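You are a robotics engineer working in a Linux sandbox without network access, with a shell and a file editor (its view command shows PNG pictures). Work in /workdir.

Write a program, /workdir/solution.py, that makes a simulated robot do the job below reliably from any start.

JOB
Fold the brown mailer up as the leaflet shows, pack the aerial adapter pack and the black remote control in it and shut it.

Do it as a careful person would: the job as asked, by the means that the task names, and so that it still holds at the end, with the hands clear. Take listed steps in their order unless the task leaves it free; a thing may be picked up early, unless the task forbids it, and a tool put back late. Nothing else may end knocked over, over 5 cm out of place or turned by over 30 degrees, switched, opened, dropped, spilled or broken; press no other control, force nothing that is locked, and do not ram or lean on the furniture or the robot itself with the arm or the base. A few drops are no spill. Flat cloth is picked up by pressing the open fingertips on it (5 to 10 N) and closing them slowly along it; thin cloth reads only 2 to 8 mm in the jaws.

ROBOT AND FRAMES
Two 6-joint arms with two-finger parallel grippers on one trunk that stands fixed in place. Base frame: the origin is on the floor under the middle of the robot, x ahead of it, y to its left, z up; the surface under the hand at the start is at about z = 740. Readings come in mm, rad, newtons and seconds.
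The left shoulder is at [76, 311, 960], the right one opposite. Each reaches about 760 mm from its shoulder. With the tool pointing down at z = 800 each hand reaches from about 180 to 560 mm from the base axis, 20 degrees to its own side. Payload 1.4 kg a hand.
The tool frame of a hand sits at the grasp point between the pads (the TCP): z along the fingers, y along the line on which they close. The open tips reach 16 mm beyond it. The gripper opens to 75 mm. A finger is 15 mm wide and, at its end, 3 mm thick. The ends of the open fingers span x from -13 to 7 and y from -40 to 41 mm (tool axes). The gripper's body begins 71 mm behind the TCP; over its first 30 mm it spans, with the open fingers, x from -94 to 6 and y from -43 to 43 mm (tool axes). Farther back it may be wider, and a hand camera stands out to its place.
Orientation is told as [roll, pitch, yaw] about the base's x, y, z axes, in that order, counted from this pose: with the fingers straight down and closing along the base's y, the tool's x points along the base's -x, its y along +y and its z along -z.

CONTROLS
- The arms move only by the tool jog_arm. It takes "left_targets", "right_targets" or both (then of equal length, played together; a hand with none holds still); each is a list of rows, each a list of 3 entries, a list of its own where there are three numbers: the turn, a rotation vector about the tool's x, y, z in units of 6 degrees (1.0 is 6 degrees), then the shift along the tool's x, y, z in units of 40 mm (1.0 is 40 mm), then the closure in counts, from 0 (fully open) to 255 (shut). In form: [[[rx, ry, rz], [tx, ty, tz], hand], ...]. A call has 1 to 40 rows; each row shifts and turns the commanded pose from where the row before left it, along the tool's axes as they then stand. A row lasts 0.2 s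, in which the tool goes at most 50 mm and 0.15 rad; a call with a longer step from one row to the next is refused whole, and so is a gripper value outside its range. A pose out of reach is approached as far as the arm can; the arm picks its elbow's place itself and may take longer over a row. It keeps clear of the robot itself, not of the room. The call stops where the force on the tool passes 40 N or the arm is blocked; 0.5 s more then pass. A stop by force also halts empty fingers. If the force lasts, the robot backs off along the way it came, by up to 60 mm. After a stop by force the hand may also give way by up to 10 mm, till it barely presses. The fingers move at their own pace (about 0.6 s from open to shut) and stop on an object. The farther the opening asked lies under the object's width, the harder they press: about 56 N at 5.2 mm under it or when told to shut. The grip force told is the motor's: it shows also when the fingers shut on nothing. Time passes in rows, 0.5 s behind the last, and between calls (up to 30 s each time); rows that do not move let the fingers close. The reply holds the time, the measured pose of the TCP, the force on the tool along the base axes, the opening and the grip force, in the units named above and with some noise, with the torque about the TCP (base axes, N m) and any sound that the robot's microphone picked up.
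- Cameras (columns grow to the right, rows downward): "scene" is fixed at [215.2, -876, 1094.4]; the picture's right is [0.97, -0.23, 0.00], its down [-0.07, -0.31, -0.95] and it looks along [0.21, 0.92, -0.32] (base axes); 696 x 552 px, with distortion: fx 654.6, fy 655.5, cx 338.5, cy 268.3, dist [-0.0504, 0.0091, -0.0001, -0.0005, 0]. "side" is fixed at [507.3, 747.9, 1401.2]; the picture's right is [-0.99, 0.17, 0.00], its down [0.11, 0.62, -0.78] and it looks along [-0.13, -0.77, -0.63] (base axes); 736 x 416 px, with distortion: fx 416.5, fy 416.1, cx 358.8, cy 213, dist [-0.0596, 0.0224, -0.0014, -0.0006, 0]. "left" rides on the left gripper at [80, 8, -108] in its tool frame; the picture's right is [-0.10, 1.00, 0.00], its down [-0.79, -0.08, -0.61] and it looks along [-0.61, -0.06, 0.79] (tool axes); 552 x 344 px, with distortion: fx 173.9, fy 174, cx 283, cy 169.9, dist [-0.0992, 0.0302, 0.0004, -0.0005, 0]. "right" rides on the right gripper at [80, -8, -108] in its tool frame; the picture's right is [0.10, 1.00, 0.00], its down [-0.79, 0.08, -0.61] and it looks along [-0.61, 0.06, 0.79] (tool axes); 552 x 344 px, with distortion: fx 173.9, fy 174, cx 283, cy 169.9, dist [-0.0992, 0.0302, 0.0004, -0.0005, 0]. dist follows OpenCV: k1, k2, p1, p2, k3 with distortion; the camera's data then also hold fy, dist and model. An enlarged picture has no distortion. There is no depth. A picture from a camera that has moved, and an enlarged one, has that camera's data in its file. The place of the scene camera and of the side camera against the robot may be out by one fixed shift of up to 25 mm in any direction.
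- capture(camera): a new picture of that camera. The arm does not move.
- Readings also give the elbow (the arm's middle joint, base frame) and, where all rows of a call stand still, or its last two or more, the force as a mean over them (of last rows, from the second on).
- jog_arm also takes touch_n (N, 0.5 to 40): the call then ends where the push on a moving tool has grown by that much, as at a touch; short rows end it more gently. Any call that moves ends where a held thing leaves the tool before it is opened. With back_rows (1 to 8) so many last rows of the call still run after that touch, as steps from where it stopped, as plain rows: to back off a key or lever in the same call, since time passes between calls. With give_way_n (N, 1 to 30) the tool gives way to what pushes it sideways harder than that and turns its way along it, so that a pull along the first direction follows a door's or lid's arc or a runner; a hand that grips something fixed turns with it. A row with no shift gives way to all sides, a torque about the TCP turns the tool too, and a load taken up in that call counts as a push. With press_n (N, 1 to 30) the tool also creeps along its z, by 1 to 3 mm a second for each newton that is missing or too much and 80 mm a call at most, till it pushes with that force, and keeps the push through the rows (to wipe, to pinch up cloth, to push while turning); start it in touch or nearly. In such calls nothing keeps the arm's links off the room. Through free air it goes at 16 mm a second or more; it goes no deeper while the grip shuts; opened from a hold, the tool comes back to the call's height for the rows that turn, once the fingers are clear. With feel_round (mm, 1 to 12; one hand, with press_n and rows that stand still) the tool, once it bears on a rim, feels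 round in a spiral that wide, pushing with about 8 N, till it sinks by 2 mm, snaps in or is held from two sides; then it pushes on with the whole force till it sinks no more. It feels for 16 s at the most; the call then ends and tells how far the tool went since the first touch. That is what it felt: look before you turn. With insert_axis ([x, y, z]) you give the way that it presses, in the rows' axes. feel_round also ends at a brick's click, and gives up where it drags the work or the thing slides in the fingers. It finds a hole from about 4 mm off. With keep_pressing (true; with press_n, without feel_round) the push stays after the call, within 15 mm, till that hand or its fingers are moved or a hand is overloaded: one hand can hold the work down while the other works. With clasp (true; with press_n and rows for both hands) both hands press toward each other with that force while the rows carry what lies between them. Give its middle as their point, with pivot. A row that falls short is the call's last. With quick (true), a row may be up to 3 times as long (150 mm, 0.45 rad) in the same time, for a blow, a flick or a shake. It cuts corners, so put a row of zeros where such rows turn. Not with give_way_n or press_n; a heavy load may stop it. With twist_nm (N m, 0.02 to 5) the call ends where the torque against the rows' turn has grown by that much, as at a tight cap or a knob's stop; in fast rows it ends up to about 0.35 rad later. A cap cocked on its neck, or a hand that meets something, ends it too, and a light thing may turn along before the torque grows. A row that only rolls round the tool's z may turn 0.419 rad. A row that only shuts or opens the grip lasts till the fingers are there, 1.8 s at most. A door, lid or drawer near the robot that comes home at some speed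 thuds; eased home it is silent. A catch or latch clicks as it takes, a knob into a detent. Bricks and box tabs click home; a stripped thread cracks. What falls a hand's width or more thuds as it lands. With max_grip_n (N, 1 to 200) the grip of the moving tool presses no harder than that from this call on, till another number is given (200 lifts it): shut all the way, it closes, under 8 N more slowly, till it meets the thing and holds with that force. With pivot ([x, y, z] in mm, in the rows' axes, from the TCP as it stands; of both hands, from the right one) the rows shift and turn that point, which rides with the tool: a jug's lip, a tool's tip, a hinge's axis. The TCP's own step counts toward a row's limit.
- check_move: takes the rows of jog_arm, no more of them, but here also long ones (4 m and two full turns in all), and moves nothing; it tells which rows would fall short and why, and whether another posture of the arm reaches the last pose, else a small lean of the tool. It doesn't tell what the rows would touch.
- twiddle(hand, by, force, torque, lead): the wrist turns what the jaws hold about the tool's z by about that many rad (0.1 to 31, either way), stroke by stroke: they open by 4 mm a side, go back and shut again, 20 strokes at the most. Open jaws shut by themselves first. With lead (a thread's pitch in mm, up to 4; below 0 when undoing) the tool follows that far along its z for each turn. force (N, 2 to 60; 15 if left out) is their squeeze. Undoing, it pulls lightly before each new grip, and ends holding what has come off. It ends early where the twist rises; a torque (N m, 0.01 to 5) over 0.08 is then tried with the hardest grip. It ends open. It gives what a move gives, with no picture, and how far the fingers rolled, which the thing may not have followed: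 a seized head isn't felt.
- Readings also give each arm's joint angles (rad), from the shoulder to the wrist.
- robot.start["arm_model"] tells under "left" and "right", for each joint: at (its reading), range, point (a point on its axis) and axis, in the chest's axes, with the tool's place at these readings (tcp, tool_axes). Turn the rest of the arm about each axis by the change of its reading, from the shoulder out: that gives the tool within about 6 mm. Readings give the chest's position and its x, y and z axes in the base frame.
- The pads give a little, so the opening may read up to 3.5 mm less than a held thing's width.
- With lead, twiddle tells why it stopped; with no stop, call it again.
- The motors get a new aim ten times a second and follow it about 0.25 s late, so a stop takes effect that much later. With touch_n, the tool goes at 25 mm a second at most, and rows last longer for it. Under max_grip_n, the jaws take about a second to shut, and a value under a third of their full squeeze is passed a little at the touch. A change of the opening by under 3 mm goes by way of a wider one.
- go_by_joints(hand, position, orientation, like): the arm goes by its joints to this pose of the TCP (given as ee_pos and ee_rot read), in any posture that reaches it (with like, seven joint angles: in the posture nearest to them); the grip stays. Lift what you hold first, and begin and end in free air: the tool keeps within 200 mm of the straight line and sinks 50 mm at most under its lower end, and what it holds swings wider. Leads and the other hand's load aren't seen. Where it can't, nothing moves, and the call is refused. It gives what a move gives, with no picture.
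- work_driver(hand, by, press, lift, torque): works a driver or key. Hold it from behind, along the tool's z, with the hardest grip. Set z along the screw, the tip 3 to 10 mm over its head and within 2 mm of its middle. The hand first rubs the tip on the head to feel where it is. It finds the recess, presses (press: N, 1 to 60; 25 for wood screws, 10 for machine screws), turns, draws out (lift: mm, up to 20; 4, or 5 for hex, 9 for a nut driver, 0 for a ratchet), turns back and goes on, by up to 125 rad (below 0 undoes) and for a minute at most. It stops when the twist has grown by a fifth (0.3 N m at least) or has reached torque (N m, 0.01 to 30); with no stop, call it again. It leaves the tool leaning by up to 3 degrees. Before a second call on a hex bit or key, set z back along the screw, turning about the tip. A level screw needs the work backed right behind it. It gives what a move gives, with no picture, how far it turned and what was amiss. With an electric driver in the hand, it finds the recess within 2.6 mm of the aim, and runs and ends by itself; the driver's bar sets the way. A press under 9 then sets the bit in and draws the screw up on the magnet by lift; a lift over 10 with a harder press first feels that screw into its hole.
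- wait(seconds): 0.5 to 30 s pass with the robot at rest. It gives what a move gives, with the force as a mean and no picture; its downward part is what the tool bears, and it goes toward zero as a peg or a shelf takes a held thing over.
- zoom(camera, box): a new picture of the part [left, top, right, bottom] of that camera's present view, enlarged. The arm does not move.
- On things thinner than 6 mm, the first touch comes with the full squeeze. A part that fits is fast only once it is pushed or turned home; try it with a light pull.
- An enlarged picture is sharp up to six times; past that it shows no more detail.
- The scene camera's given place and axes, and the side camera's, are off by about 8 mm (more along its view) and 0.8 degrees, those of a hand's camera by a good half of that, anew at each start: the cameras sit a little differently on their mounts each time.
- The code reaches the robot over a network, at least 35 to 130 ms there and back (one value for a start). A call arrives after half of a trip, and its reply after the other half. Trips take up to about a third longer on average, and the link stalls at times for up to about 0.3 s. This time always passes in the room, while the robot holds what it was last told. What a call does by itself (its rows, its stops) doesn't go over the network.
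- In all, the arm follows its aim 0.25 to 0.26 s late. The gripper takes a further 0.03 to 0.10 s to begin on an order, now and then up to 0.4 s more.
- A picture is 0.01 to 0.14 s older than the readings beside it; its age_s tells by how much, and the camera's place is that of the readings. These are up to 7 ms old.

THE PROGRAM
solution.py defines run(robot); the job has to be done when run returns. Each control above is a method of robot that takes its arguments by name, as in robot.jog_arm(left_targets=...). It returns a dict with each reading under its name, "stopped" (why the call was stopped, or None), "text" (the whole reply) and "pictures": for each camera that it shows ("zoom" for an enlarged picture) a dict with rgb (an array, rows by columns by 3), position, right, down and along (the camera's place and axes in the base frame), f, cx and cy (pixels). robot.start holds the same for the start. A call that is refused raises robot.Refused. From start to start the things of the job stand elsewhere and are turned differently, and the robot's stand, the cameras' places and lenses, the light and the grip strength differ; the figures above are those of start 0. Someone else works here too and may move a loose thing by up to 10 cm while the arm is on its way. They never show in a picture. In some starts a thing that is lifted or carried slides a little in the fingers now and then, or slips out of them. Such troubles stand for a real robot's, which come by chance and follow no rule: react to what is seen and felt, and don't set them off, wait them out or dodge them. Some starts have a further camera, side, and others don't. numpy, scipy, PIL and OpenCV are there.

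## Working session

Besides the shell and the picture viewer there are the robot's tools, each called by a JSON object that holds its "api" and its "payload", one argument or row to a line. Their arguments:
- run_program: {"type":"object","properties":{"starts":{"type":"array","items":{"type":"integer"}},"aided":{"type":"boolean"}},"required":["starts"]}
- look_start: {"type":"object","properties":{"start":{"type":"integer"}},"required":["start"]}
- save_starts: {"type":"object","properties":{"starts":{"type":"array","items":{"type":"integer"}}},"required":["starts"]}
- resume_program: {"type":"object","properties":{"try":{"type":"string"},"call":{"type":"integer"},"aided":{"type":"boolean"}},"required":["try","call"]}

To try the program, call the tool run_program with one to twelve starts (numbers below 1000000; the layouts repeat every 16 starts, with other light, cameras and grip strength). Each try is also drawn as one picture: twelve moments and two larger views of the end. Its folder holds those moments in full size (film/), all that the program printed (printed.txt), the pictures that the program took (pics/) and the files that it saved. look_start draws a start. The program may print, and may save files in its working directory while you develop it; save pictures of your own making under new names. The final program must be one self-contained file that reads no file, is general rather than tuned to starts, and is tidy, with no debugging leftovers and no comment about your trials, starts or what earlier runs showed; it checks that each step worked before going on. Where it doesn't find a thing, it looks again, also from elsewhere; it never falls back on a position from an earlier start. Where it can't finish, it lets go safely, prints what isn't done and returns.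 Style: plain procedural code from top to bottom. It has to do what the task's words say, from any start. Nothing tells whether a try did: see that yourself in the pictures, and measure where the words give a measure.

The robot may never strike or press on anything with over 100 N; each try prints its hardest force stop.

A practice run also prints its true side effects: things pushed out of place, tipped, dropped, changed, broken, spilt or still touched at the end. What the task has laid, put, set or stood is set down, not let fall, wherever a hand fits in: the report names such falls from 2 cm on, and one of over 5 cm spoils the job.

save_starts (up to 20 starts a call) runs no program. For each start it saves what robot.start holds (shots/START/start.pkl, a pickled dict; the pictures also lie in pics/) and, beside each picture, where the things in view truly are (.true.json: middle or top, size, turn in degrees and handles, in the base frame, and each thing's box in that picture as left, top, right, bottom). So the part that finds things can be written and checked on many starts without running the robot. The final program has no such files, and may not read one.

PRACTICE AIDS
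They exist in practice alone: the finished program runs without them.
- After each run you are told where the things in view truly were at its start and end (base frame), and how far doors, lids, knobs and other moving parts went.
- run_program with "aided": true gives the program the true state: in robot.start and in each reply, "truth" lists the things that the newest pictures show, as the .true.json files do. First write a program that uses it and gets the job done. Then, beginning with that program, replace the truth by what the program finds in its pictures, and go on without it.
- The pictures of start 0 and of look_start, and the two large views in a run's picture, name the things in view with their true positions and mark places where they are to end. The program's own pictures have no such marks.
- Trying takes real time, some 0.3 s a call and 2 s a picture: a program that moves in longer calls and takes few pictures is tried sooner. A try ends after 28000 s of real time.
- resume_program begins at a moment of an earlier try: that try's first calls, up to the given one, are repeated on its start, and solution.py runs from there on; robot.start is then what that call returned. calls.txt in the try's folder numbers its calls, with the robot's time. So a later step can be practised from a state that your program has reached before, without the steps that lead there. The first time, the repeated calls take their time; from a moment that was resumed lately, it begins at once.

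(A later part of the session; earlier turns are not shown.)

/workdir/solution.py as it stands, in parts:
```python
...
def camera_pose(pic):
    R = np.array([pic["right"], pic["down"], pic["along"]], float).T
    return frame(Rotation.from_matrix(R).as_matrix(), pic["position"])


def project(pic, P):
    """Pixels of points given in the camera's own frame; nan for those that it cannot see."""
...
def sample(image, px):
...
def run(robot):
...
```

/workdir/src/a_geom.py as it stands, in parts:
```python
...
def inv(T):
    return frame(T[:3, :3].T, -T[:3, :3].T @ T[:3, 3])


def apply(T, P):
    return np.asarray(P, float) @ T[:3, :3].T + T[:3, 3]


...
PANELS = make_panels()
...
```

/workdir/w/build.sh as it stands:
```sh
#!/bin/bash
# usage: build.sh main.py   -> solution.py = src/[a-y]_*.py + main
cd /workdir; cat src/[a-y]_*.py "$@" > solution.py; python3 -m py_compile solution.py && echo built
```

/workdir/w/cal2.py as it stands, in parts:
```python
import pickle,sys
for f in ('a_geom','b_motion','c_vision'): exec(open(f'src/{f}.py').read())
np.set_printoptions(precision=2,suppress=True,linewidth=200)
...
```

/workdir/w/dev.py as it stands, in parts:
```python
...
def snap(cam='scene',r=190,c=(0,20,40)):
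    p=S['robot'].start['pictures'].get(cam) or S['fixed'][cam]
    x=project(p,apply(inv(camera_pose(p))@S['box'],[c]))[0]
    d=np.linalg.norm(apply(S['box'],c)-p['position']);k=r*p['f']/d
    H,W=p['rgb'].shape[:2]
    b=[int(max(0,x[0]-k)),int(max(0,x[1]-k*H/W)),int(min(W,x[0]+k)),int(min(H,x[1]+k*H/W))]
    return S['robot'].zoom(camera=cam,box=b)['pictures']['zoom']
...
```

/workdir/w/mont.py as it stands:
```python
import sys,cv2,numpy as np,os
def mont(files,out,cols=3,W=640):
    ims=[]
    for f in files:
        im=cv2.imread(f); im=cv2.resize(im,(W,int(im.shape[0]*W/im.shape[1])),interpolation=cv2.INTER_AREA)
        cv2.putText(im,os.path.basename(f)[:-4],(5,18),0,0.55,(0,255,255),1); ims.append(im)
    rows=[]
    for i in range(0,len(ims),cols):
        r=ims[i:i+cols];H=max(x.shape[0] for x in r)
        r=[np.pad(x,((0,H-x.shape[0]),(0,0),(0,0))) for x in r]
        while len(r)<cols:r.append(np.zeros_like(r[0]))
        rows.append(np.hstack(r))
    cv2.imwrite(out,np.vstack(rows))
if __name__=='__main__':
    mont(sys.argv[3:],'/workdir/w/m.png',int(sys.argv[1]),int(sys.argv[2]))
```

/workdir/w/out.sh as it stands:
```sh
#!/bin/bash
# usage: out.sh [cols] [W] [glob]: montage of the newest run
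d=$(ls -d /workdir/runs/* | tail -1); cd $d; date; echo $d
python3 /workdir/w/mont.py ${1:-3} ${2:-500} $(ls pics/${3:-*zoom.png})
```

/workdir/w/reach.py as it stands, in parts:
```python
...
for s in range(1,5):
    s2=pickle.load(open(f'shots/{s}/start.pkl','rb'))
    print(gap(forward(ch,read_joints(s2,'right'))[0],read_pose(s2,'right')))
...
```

{"api": "run_program", "payload": {
  "starts": [15],
  "aided": true
}}

```text
start 15: the program ran to its end; ended at 67 s after 25 calls; force stops 0; side effects: kit box back is still touched; kit box right back ear is still touched; picture: runs/012_start15/film.png
truly, at the start (base frame, mm): brown mailer middle [297.0, -20.0, 741.0], turned -88.0 degrees; aerial adapter pack middle [283.0, -416.0, 750.0], turned 65.0 degrees; brown mailer inside top [301.0, -20.0, 743.0], turned -88.0 degrees; black remote control middle [354.0, 287.0, 749.0], turned -84.0 degrees; brown mailer right inner wall middle [306.0, -214.0, 741.0], turned to 0.0 degrees (shut 90.0, open 0.0); brown mailer right wall top middle [304.0, -179.0, 741.0], turned to 0.0 degrees (shut 90.0, open 0.0); brown mailer right outer wall middle [303.0, -145.0, 741.0], turned to -0.0 degrees (shut 90.0, open 0.0); brown mailer left outer wall middle [292.0, 105.0, 741.0], turned to -0.0 degrees (shut 90.0, open 0.0); brown mailer left wall top middle [290.0, 140.0, 741.0], turned to 0.0 degrees (shut 90.0, open 0.0); brown mailer right back ear middle [389.0, -131.0, 741.0], turned to 0.0 degrees (shut 90.0, open 0.0); brown mailer left back ear middle [379.0, 99.0, 741.0], turned to 0.0 degrees (shut 90.0, open 0.0); brown mailer left inner wall middle [289.0, 174.0, 741.0], turned to 0.0 degrees (shut 90.0, open 0.0); brown mailer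 right front ear middle [216.0, -138.0, 741.0], turned to -0.0 degrees (shut 90.0, open 0.0); brown mailer left front ear middle [206.0, 91.0, 741.0], turned to -0.0 degrees (shut 90.0, open 0.0); brown mailer back wall middle [385.0, -16.0, 741.0], turned to -0.0 degrees (shut 90.0, open 0.0); brown mailer left lid wing middle [467.0, 93.0, 741.0], turned to 0.0 degrees (shut 90.0, open 0.0)
truly, at the end (base frame, mm): brown mailer middle [298.0, -18.0, 742.0], turned -87.0 degrees; aerial adapter pack middle [283.0, -416.0, 750.0], turned 65.0 degrees; brown mailer inside top [302.0, -17.0, 743.0], turned -87.0 degrees; black remote control middle [354.0, 287.0, 749.0], turned -84.0 degrees; brown mailer right back ear middle [389.0, -101.0, 766.0], turned to 94.9 degrees (shut 90.0, open 0.0); brown mailer left back ear middle [380.0, 101.0, 742.0], turned to 0.1 degrees (shut 90.0, open 0.0); brown mailer back wall middle [386.0, -14.0, 741.0], turned to 0.0 degrees (shut 90.0, open 0.0); brown mailer left outer wall middle [293.0, 107.0, 742.0], turned to 0.0 degrees (shut 90.0, open 0.0); brown mailer left lid wing middle [468.0, 95.0, 742.0], turned to 0.1 degrees (shut 90.0, open 0.0); brown mailer right outer wall middle [304.0, -142.0, 742.0], turned to -0.0 degrees (shut 90.0, open 0.0); brown mailer right lid wing middle [478.0, -115.0, 742.0], turned to 0.0 degrees (shut 90.0, open 0.0); brown mailer left wall top middle [291.0, 142.0, 742.0], turned to -0.0 degrees (shut 90.0, open 0.0); brown mailer right wall top middle [305.0, -177.0, 742.0], turned to -0.0 degrees (shut 90.0, open 0.0); brown mailer lid middle [473.0, -10.0, 741.0], turned to 0.0 degrees (shut 90.0, open 0.0); brown mailer right inner wall middle [307.0, -211.0, 742.0], turned to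 -0.0 degrees (shut 90.0, open 0.0); brown mailer left inner wall middle [290.0, 176.0, 742.0], turned to -0.0 degrees (shut 90.0, open 0.0)
truly, parts that move: brown mailer right inner wall turns from 90 (shut) to 0 (open) degrees: 0 at the start, 0 to 0 on the way, -0 at the end; brown mailer right wall top turns from 90 (shut) to 0 (open) degrees: 0 at the start, 0 to 0 on the way, -0 at the end; brown mailer right outer wall turns from 90 (shut) to 0 (open) degrees: -0 at the start, -0 to -0 on the way, -0 at the end; brown mailer left outer wall turns from 90 (shut) to 0 (open) degrees: -0 at the start, -0 to -0 on the way, 0 at the end; brown mailer left wall top turns from 90 (shut) to 0 (open) degrees: 0 at the start, 0 to 0 on the way, -0 at the end; brown mailer right back ear turns from 90 (shut) to 0 (open) degrees: 0 at the start, 0 to 172 on the way, 94.9 at the end; brown mailer left back ear turns from 90 (shut) to 0 (open) degrees: 0 at the start, 0 to 0.1 on the way, 0.1 at the end; brown mailer left inner wall turns from 90 (shut) to 0 (open) degrees: 0 at the start, 0 to 0 on the way, -0 at the end
L t=6.2 L tip[-79.4  82.5   1.1] lag[ 0.7  2.3 31.1] F[-1.6 -3.5 14.2] w0.1 box[297.0, -20.0, 742.0],-88.0,0 {}
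in [139.6  86.5   1.8] [0.5, -6.3, 4.2] None [297.0, -20.0, 742.0] {}
a60 [129.1  87.5  28.1] [0.5, -8.2, 3.1] None [298.0, -18.0, 742.0] {'back ear+': 29.2}
rel [135.5  79.5  50.9] [2.1, 0.1, -1.2] None [298.0, -18.0, 742.0] {'back ear+': 10.2}
in [137.8  82.    4.1] [-0.9, -2.9, 0.6] None [298.0, -18.0, 742.0] {'back ear+': 8.9}
MARK a call 8
a90 [98.1 81.3 36.2] [0.1, -1.3, -0.5] None [298.0, -18.0, 742.0] {'back ear+': 74.2}
   rel [124.3  82.4  21.9] [0.6, -0.5, 0.2] None [298.0, -18.0, 742.0] {'back ear+': 42.3}
a115 [78.  80.5 37. ] [-1.9, -0.8, 0.0] None [298.0, -18.0, 742.0] {'back ear+': 105.3}
   rel [124.2  81.5  19.5] [0.8, -0.3, 1.0] None [298.0, -18.0, 742.0] {'back ear+': 52.5}
a135 [64.7 79.1 31. ] [-0.7, -0.9, 1.5] None [298.0, -18.0, 742.0] {'back ear+': 127.6}
   rel [125.8  82.6  20.3] [-2.1, 0.2, 1.3] None [298.0, -18.0, 742.0] {'back ear+': 64.4}
a155 [54.8 81.2 20.2] [-1.0, -1.3, 1.3] None [298.0, -18.0, 742.0] {'back ear+': 150.3}
   rel [123.1  83.2  25.5] [-1.2, 0.6, 1.4] None [298.0, -18.0, 742.0] {'back ear+': 77.4}
a175 [49.1 81.5  8.3] [-0.6, -0.4, 1.5] None [298.0, -18.0, 742.0] {'back ear+': 172.0}
   rel [124.7  83.2  18.5] [-1.1, -0.1, 1.2] None [298.0, -18.0, 742.0] {'back ear+': 89.4}
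a195 [87.5 82.7 40. ] [-2.7, -2.0, 1.0] None [298.0, -18.0, 742.0] {'back ear+': 94.3}
wait [87.4 82.6 39.9] [0.3, -1.0, 0.2] None [298.0, -18.0, 742.0] {'back ear+': 94.5}
   rel [87.4 82.6 39.9] [-0.6, -1.7, 0.0] None [298.0, -18.0, 742.0] {'back ear+': 94.5}
wait [87.1 82.6 39.9] [0.0, -1.5, 0.4] None [298.0, -18.0, 742.0] {'back ear+': 94.9}
```

```bash
cd /workdir; w/out.sh 3 400
```

```text
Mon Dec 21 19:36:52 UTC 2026
/workdir/runs/012_start15
```

View /workdir/w/m.png

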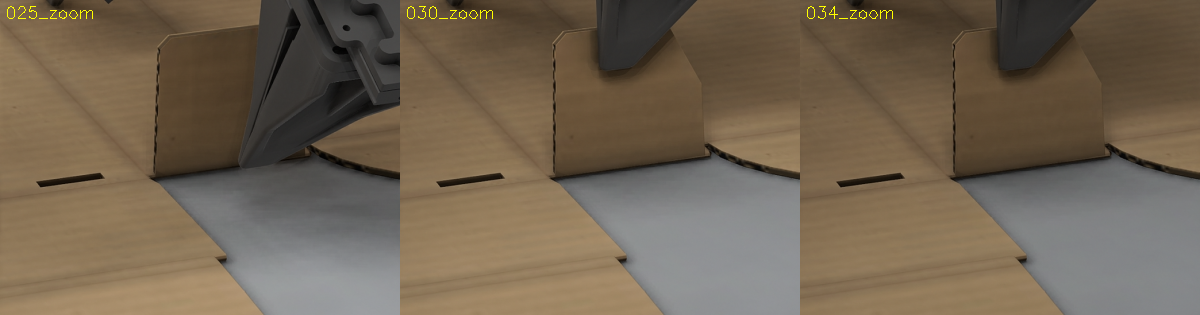

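```bash
cd /workdir
cat > w/top.py <<'E'
import pickle,sys
for f in ('a_geom','b_motion','c_vision'): exec(open(f'src/{f}.py').read())
ims=[]
xx,yy=np.meshgrid(np.arange(850,0,-2.5),np.arange(600,-600,-2.5),indexing='ij')
X=np.stack([xx,yy,xx*0+741],-1)
for s in range(16):
    st=pickle.load(open(f'shots/{s}/start.pkl','rb'))
    p=st['pictures']['side']
    o=np.nan_to_num(sample(p['rgb'].astype('f4'),project(p,apply(inv(camera_pose(p)),X))))[...,::-1].astype('u1').copy()
    for x in range(100,801,100):
        cv2.line(o,(0,int((850-x)/2.5)),(480,int((850-x)/2.5)),(0,200,200),1);cv2.putText(o,str(x),(0,int((850-x)/2.5)),0,.4,(0,0,255))
    cv2.line(o,(240,0),(240,340),(0,200,200),1)
    cv2.putText(o,str(s),(440,25),0,0.9,(0,255,255),2)
    ims.append(o)
cv2.imwrite('w/m.png',np.vstack([np.hstack(ims[i*4:i*4+4]) for i in range(4)]))
E
python3 w/top.py
```

```text
(no output)
```

View /workdir/w/m.png

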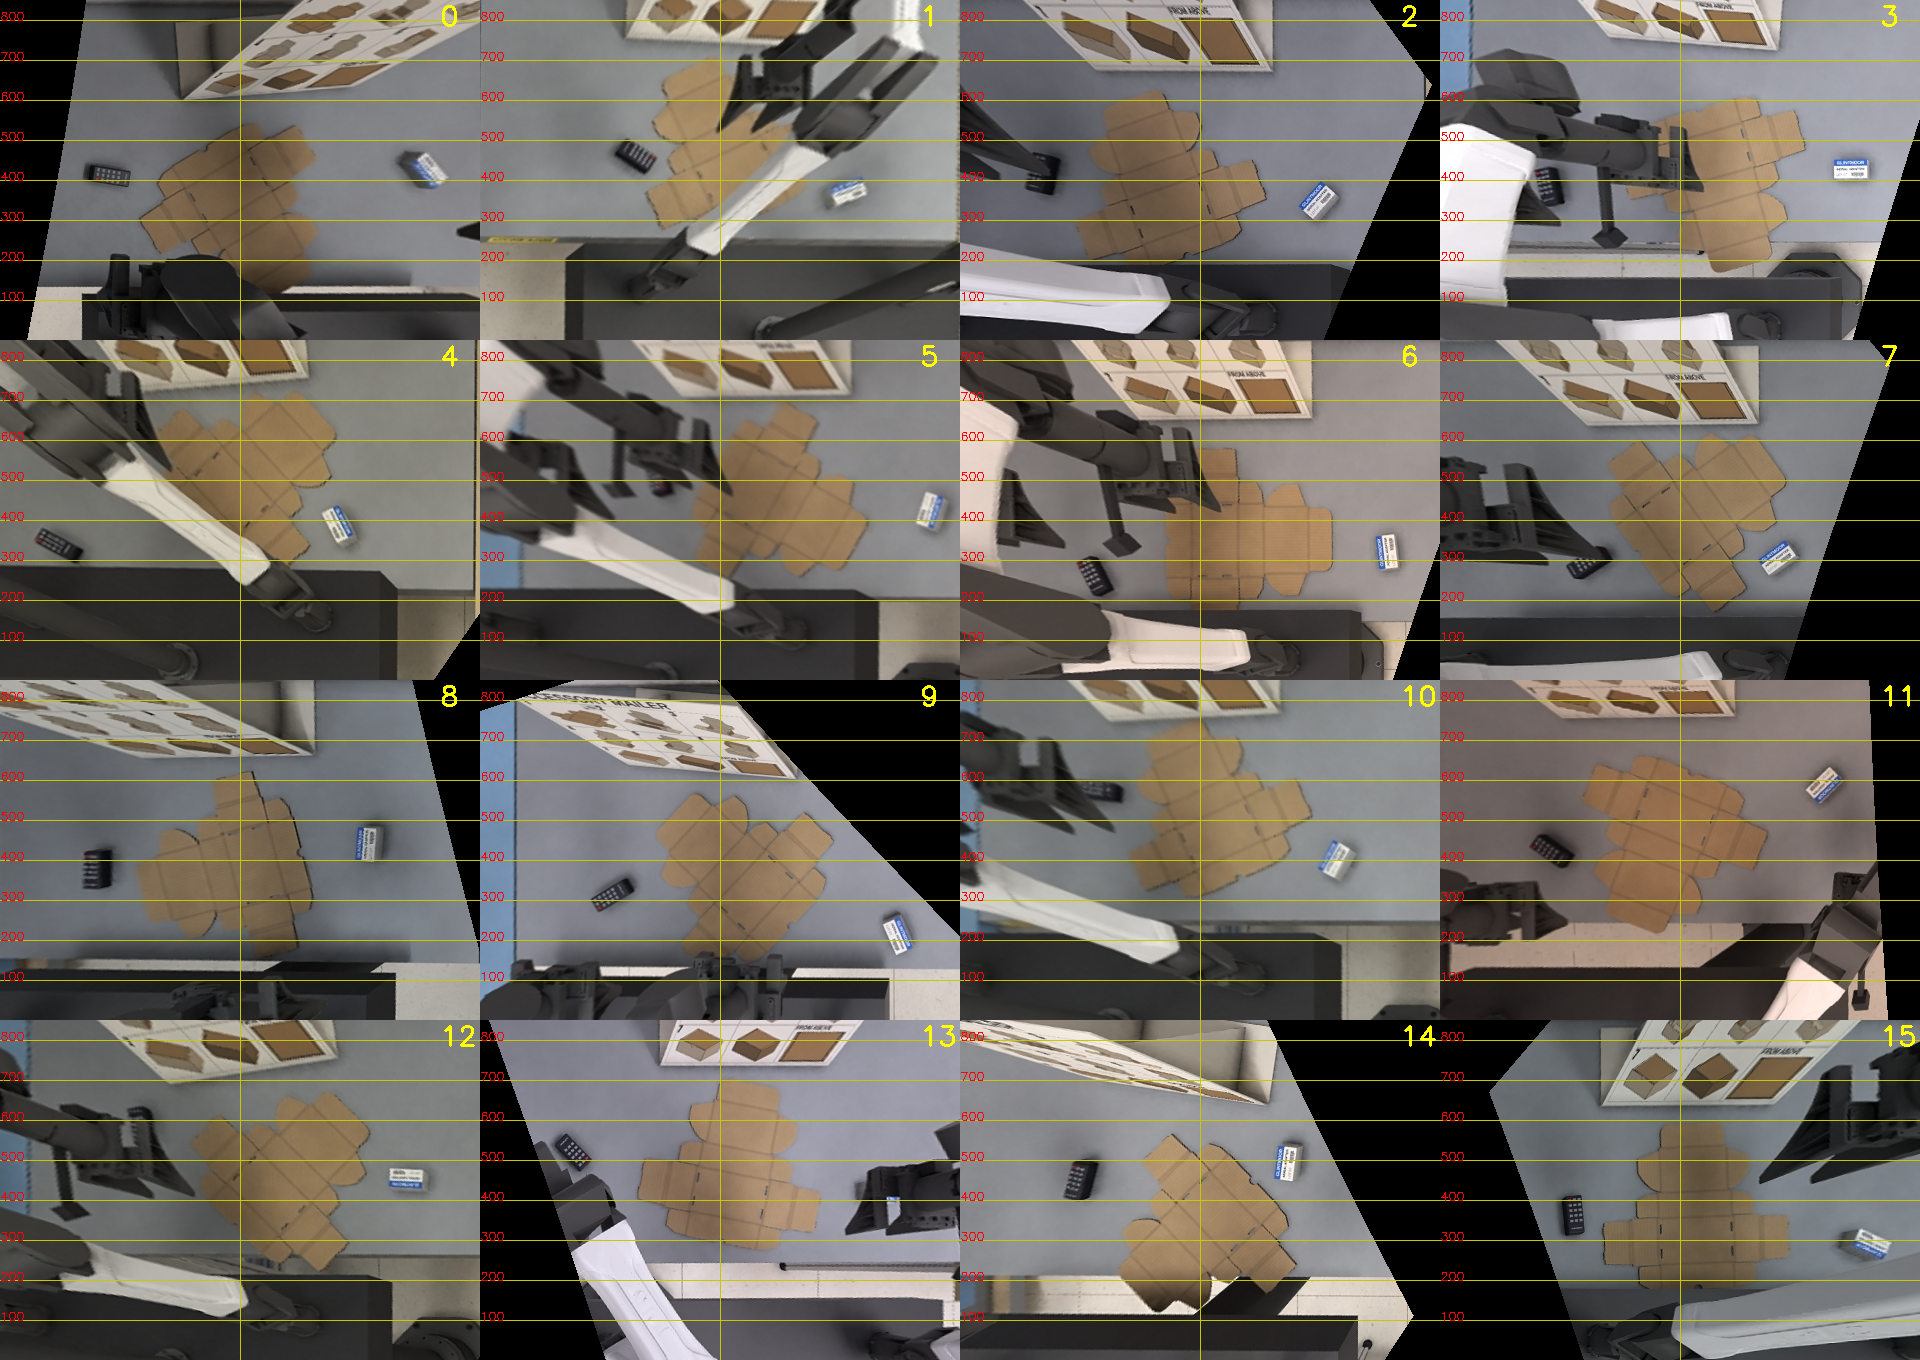

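```bash
cd /workdir; ls -la . src w runs
```

```text
.:
total 60
drwxr-xr-x  9 agent agent  4096 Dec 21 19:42 .
drwxr-xr-x 22 root  root   4096 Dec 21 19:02 ..
drwxr-xr-x  2 agent agent  4096 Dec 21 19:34 __pycache__
drwxr-xr-x  2 agent agent  4096 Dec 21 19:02 pics
drwxr-xr-x 13 agent agent  4096 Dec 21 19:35 runs
drwxr-xr-x 18 agent agent  4096 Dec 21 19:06 shots
-rw-r--r--  1 agent agent 18034 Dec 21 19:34 solution.py
drwxr-xr-x  2 agent agent  4096 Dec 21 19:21 src
drwxr-xr-x  3 agent agent  4096 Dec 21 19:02 start0
drwxr-xr-x  2 agent agent  4096 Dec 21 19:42 w

runs:
total 52
drwxr-xr-x 13 agent agent 4096 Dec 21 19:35 .
drwxr-xr-x  9 agent agent 4096 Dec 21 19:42 ..
drwxr-xr-x  4 agent agent 4096 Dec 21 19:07 002_start0
drwxr-xr-x  4 agent agent 4096 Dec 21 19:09 003_start15
drwxr-xr-x  4 agent agent 4096 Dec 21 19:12 004_start0
drwxr-xr-x  4 agent agent 4096 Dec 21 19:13 005_start13
drwxr-xr-x  4 agent agent 4096 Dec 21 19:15 006_start13
drwxr-xr-x  4 agent agent 4096 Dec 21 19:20 007_start15
drwxr-xr-x  4 agent agent 4096 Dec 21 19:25 008_start15
drwxr-xr-x  4 agent agent 4096 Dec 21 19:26 009_start15
drwxr-xr-x  4 agent agent 4096 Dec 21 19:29 010_start15
drwxr-xr-x  4 agent agent 4096 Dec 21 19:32 011_start15
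drwxr-xr-x  4 agent agent 4096 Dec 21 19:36 012_start15

src:
total 28
drwxr-xr-x 2 agent agent 4096 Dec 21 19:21 .
drwxr-xr-x 9 agent agent 4096 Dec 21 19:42 ..
-rw-r--r-- 1 agent agent 5983 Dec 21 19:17 a_geom.py
-rw-r--r-- 1 agent agent 4175 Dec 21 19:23 b_motion.py
-rw-r--r-- 1 agent agent 3260 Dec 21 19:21 c_vision.py

w:
total 11916
drwxr-xr-x 2 agent agent    4096 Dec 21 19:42 .
drwxr-xr-x 9 agent agent    4096 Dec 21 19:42 ..
-rw-r--r-- 1 agent agent 3595907 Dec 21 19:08 all_scene.png
-rw-r--r-- 1 agent agent 2867849 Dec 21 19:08 all_side.png
-rwxr-xr-x 1 agent agent     179 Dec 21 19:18 build.sh
-rw-r--r-- 1 agent agent   15936 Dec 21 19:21 cal1.pkl
-rw-r--r-- 1 agent agent    2713 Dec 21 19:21 cal1.py
-rw-r--r-- 1 agent agent    1310 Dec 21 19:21 cal2.py
-rw-r--r-- 1 agent agent    2906 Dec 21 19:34 dev.py
-rw-r--r-- 1 agent agent    1156 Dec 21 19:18 e1.py
-rw-r--r-- 1 agent agent    1710 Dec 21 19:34 e2.py
-rw-r--r-- 1 agent agent    1518 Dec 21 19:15 grip.py
-rw-r--r-- 1 agent agent 2741044 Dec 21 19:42 m.png
-rw-r--r-- 1 agent agent     690 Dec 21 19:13 mont.py
-rwxr-xr-x 1 agent agent     204 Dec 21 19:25 out.sh
-rw-r--r-- 1 agent agent     835 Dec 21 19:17 reach.py
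-rw-r--r-- 1 agent agent 2913058 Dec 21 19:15 rect.png
-rw-r--r-- 1 agent agent     776 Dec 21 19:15 rect.py
-rw-r--r-- 1 agent agent     807 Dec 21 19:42 top.py
```

```bash
cd /workdir; cat src/a_geom.py src/b_motion.py src/c_vision.py
```

```text
import numpy as np
import cv2
from scipy.optimize import least_squares
from scipy.spatial.transform import Rotation

# ---------------------------------------------------------------- frames

HANDS = ("left", "right")
DOWN = np.diag([-1.0, 1.0, -1.0])


def vec(*a):
    return np.array(a, float)


def unit(v):
    v = np.asarray(v, float)
    return v / np.linalg.norm(v)


def rot(rv):
    return cv2.Rodrigues(np.asarray(rv, float))[0]


def rotvec(R):
    return Rotation.from_matrix(R).as_rotvec()


def rot_z(deg):
    return rot([0, 0, np.radians(deg)])


def frame(R=np.eye(3), p=(0, 0, 0)):
    T = np.eye(4)
    T[:3, :3] = R
    T[:3, 3] = p
    return T


def inv(T):
    return frame(T[:3, :3].T, -T[:3, :3].T @ T[:3, 3])


def apply(T, P):
    return np.asarray(P, float) @ T[:3, :3].T + T[:3, 3]


def turn_about(point, axis, rad):
    R = rot(np.asarray(axis, float) * rad)
    return frame(R, point - R @ point)


def twist(x):
    return frame(rot(x[3:6]), x[:3])


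def blend(A, B, t):
    R = A[:3, :3] @ rot(t * rotvec(A[:3, :3].T @ B[:3, :3]))
    return frame(R, A[:3, 3] + t * (B[:3, 3] - A[:3, 3]))


def gap(A, B):
    return np.linalg.norm(A[:3, 3] - B[:3, 3]), np.linalg.norm(rotvec(A[:3, :3].T @ B[:3, :3]))


def yaw_of(T):
    return np.degrees(np.arctan2(T[1, 0], T[0, 0]))


def wrap(deg):
    return (deg + 180.0) % 360.0 - 180.0


# ---------------------------------------------------------------- the mailer
# Its frame: u along the floor's long side, v from the front wall to the lid, w up from the table.

CARD = 3.0


def mirrored(half):
    return half + [(-u, v) for u, v in half[::-1]]


def make_panels():
    """name: (parent, a point on the crease, the crease's axis, outline in the flat blank)"""
    notch = [(11.2, -119.4), (9.7, -113.8), (5.6, -109.7), (0.1, -108.4)]
    tuck = [(77.2, 229), (77.2, 263.5), (75.2, 272.4), (70.3, 279.2), (63.3, 283.7), (55, 285.3)]
    panels = {
        "floor": (None, None, None, mirrored([(93.3, -56.5), (93.3, 56.5)])),
        "front": ("floor", (0, -56.5), (-1, 0), mirrored([(90.2, -56.5), (90.2, -119.4)] + notch)),
        "back": ("floor", (0, 56.5), (1, 0), mirrored([(90.2, 56.5), (90.2, 119.4)])),
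        "lid": ("back", (0, 119.4), (1, 0), mirrored([(82, 119.4), (82, 229)])),
        "tuck": ("lid", (0, 229), (1, 0), mirrored(tuck)),
    }
    ear = [(90.2, 59.8), (138.7, 59.8), (142.3, 63.6), (142.3, 101.6), (117.7, 115.3), (90.2, 117.2)]
    outer = [(93.3, 56.3), (99.3, 57.8), (156.3, 57.8)]
    inner = [(163.2, 53.6), (223.5, 50.7), (223.5, 40.6), (226.5, 38.6), (226.5, 20.8), (223.5, 18.8)]
    wing = [(82, 122), (90.2, 123.2), (100, 127.4), (109.2, 134.2), (117.8, 143), (135.2, 168.2),
            (135.2, 203), (82, 222)]
    for s, tag in ((1, "+"), (-1, "-")):
        def side(points):
            return [(s * u, v) for u, v in points]

        def both(points):
            return side(points + [(u, -v) for u, v in points[::-1]])
        axis = (0, -s)
        panels["front ear" + tag] = ("front", (s * 90.0, 0), axis, side([(u, -v) for u, v in ear]))
        panels["back ear" + tag] = ("back", (s * 90.0, 0), axis, side(ear))
        panels["outer" + tag] = ("floor", (s * 93.3, 0), axis, both(outer))
        panels["top" + tag] = ("outer" + tag, (s * 156.3, 0), axis, both([(156.3, 53.8), (163.2, 53.6)]))
        panels["inner" + tag] = ("top" + tag, (s * 163.2, 0), axis, both(inner))
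        panels["wing" + tag] = ("lid", (s * 82.0, 0), axis, side(wing))
    return panels


PANELS = make_panels()
SLOTS = [[(s * 84.6, t * 18.0), (s * 89.2, t * 18.0), (s * 89.2, t * 41.7), (s * 84.6, t * 41.7)]
         for s in (1, -1) for t in (1, -1)]


def panel_frames(angles):
    """Where each panel is, in the mailer's frame, with the creases at these angles (degrees)."""
    out = {}
    for name, (parent, point, axis, _) in PANELS.items():
        if parent is None:
            out[name] = np.eye(4)
        else:
            hinge = turn_about(vec(*point, CARD / 2), vec(*axis, 0), np.radians(angles.get(name, 0.0)))
            out[name] = out[parent] @ hinge
    return out


# ---------------------------------------------------------------- the arms

JOINTS = [0, 1, 3, 4, 5, 6]


def arm_chain(start, hand):
    m = start["arm_model"][hand]
    chest = vec(0, 0, 960.0)
    return {"at": np.array(m["at"])[JOINTS], "range": np.array(m["range"])[JOINTS],
            "point": np.array(m["point"])[JOINTS] + chest,
            "axis": np.array([unit(m["axis"][j]) for j in JOINTS]),
            "tool": frame(Rotation.from_matrix(np.array(m["tool_axes"]).T).as_matrix(), m["tcp"] + chest)}


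def forward(chain, q):
    """The tool's pose, and the joints' points and axes, at the joint angles q."""
    T = np.eye(4)
    points, axes = [], []
    for j in range(6):
        points.append(T[:3, :3] @ chain["point"][j] + T[:3, 3])
        axes.append(T[:3, :3] @ chain["axis"][j])
        T = T @ turn_about(chain["point"][j], chain["axis"][j], q[j] - chain["at"][j])
    return T @ chain["tool"], np.array(points), np.array(axes)


def inverse(chain, goal, q, limited=True):
    """Joint angles near q for the pose, and by how much (mm) they miss it."""
    q = np.array(q, float)
    for _ in range(60):
        T, points, axes = forward(chain, q)
        e = np.r_[goal[:3, 3] - T[:3, 3], 200 * rotvec(goal[:3, :3] @ T[:3, :3].T)]
        if np.linalg.norm(e) < 0.02:
            break
        J = np.vstack([np.cross(axes, T[:3, 3] - points).T, 200 * axes.T])
        step = np.linalg.solve(J.T @ J + 20 * np.eye(6), J.T @ e)
        q += step * min(1.0, 0.4 / np.abs(step).max())
        if limited:
            q = np.clip(q, chain["range"][:, 0], chain["range"][:, 1])
    return q, np.linalg.norm(e)


def read_pose(reply, hand):
    R = Rotation.from_euler("xyz", reply[hand + "_ee_rot"]).as_matrix() @ DOWN
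    return frame(R, reply[hand + "_ee_pos"])


def read_joints(reply, hand):
    return np.array(reply[hand + "_joint angles"])[JOINTS]

# ---------------------------------------------------------------- moving
# Poses are true ones unless they are called aims: an aim is what the arm has to be told, and would read.


class Trouble(Exception):
    """A step did not work and the job cannot go on."""


S = {}


def begin(robot):
    S.clear()
    S.update(robot=robot, last=robot.start, aim={}, grip={}, chain={}, error={}, trim={}, q={})
    for hand in HANDS:
        S["chain"][hand] = arm_chain(robot.start, hand)
        S["aim"][hand] = read_pose(robot.start, hand)
        S["q"][hand] = read_joints(robot.start, hand)
        S["grip"][hand] = 0
        S["error"][hand] = np.zeros(16)
        S["trim"][hand] = np.zeros(3)


def stand_error(e):
    return frame(p=e[12:15]) @ turn_about(vec(300, 0, 0), (0, 0, 1), e[15])


def true_pose(hand, q, e):
    """The tool's pose at the joint readings q. The errors e: joints, camera mount, the arm's stand."""
    return stand_error(e) @ forward(S["chain"][hand], q + e[:6])[0]


def where(hand):
    q = read_joints(S["last"], hand)
    T = true_pose(hand, q, S["error"][hand]) @ inv(forward(S["chain"][hand], q)[0]) @ read_pose(S["last"], hand)
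    return frame(p=S["trim"][hand]) @ T


def aimed(hand):
    q = inverse(S["chain"][hand], S["aim"][hand], S["q"][hand], limited=False)[0]
    return frame(p=S["trim"][hand]) @ true_pose(hand, q, S["error"][hand])


def joints_for(hand, T, q):
    e = S["error"][hand]
    goal = inv(frame(p=S["trim"][hand]) @ stand_error(e)) @ T
    q, miss = inverse(S["chain"][hand], goal, q + e[:6], limited=False)
    q = q - e[:6]
    low, high = S["chain"][hand]["range"].T
    return q, miss + 200 * np.abs(q - np.clip(q, low, high)).max()


def aims_for(hand, poses):
    q, out = S["q"][hand], []
    for T in poses:
        q, miss = joints_for(hand, T, q)
        if miss > 3:
            raise Trouble(f"the {hand} hand does not reach {np.round(T[:3, 3])}")
        out.append(forward(S["chain"][hand], q)[0])
    return out


def counts(opening):
    return int(np.clip(round(255 * (1 - opening / 75.0)), 0, 255))


def row_between(A, B, grip):
    D = inv(A) @ B
    return [(rotvec(D[:3, :3]) / np.radians(6)).tolist(), (D[:3, 3] / 40).tolist(), int(grip)]


def send(aims, grips=None, **options):
    """Plays lists of aims (one a row) on one hand or both. Returns why it ended early, or None."""
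    n = max(len(a) for a in aims.values())
    for first in range(0, n, 40):
        rows = {}
        for hand, poses in aims.items():
            rows[hand + "_targets"] = []
            for i in range(first, min(n, first + 40)):
                to = poses[min(i, len(poses) - 1)]
                if grips and hand in grips:
                    S["grip"][hand] = grips[hand][min(i, len(grips[hand]) - 1)]
                rows[hand + "_targets"].append(row_between(S["aim"][hand], to, S["grip"][hand]))
                S["aim"][hand] = to
        reply = S["last"] = S["robot"].jog_arm(**rows, **options)
        why = reply["stopped"]
        for hand in aims:
            S["q"][hand] = read_joints(reply, hand)
            short = [v for k, v in reply.items() if k.startswith(hand + " hand out of reach")]
            if reply["stopped"] or short:
                S["aim"][hand] = read_pose(reply, hand)
                why = why or short[0]
        if why:
            return why
    return None


def steps(A, B, mm=40.0, rad=0.13):
    d, a = gap(A, B)
    n = max(1, int(np.ceil(max(d / mm, a / rad))))
    return [blend(A, B, (i + 1) / n) for i in range(n)]


def follow(hand, poses, mm=30.0, opening=None, **options):
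    """Takes one hand through the poses on straight lines, at `mm` a row."""
    path, at = [], aimed(hand)
    for T in poses:
        path += steps(at, T, mm)
        at = T
    grips = None if opening is None else {hand: [counts(opening)]}
    return send({hand: aims_for(hand, path)}, grips, **options)


def tool(p, yaw=0.0, lean=0.0, toward=0.0):
    """A tool pose: fin toward `yaw`, the fingers leaning by `lean` so that they point toward `toward`."""
    t = np.radians(toward)
    return frame(rot(np.radians(lean) * vec(np.sin(t), -np.cos(t), 0)) @ rot_z(yaw) @ DOWN, p)

# ---------------------------------------------------------------- seeing


def camera_pose(pic):
    R = np.array([pic["right"], pic["down"], pic["along"]], float).T
    return frame(Rotation.from_matrix(R).as_matrix(), pic["position"])


def project(pic, P):
    """Pixels of points given in the camera's own frame; nan for those that it cannot see."""
    z = np.where(P[..., 2] > 15, P[..., 2], np.nan)
    x, y = P[..., 0] / z, P[..., 1] / z
    if "dist" in pic:
        k1, k2, p1, p2, k3 = pic["dist"]
        r2 = x * x + y * y
        g = 1 + r2 * (k1 + r2 * (k2 + r2 * k3))
        x, y = x * g + 2 * p1 * x * y + p2 * (r2 + 2 * x * x), y * g + p1 * (r2 + 2 * y * y) + 2 * p2 * x * y
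    return np.stack([pic["cx"] + pic["f"] * x, pic["cy"] + pic.get("fy", pic["f"]) * y], -1)


def rays(pic, px):
    """Directions, in the camera's frame, of pixels."""
    K = np.array([[pic["f"], 0, pic["cx"]], [0, pic.get("fy", pic["f"]), pic["cy"]], [0, 0, 1.0]])
    stop = (cv2.TERM_CRITERIA_COUNT, 30, 0)
    xy = cv2.undistortPointsIter(np.asarray(px, float).reshape(-1, 1, 2), K,
                                 np.array(pic.get("dist", np.zeros(5)), float), None, None, stop)[:, 0]
    return np.c_[xy, np.ones(len(xy))]


def sample(image, px):
    px = np.nan_to_num(px, nan=-1e4).clip(-1e4, 1e4).astype(np.float32)
    flat = px.reshape(-1, 2)
    pad = np.zeros((-len(flat) % 1000, 2), np.float32)
    grid = np.vstack([flat, pad]).reshape(-1, 1000, 2)
    out = cv2.remap(image, grid, None, cv2.INTER_LINEAR, borderMode=cv2.BORDER_CONSTANT, borderValue=(np.nan,) * 4)
    return out.reshape((-1,) + image.shape[2:])[:len(flat)].reshape(px.shape[:-1] + image.shape[2:])


def outline_points(polygon, spacing):
    """Points along a polygon's sides, with the outward direction at each."""
    P = np.array(polygon, float)
    Q = np.roll(P, -1, 0)
    turn = np.sign(np.sum(P[:, 0] * Q[:, 1] - P[:, 1] * Q[:, 0]))
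    points, normals = [], []
    for a, b in zip(P, Q):
        length = np.linalg.norm(b - a)
        n = int(round(length / spacing))
        for i in range(n):
            points.append(a + (b - a) * (i + 0.5) / n)
            normals.append(turn * vec(b[1] - a[1], a[0] - b[0]) / length)
    return np.array(points).reshape(-1, 2), np.array(normals).reshape(-1, 2)


def in_polygon(polygon, P):
    A = np.array(polygon, float)
    B = np.roll(A, -1, 0)
    x, y = P[..., 0, None], P[..., 1, None]
    dy = np.where(B[:, 1] == A[:, 1], 1e-9, B[:, 1] - A[:, 1])
    crossing = ((A[:, 1] > y) != (B[:, 1] > y)) & (x < A[:, 0] + (y - A[:, 1]) * (B[:, 0] - A[:, 0]) / dy)
    return crossing.sum(-1) % 2 == 1


def on_blank(P):
    return np.any([in_polygon(p[3], P) for p in PANELS.values()], 0)


def blank_edges(spacing=4.0):
    points, normals = [], []
    for _, _, _, polygon in PANELS.values():
        p, n = outline_points(polygon, spacing)
        free = ~on_blank(p + 1.0 * n)
        points.append(p[free])
        normals.append(n[free])
    for slot in SLOTS:
        p, n = outline_points(slot, spacing)
        points.append(p)
        normals.append(-n)
    p, n = np.vstack(points), np.vstack(normals)
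    return np.c_[p, np.full(len(p), CARD)], np.c_[n, np.zeros(len(n))]


BLANK_EDGE, BLANK_NORMAL = blank_edges()
```

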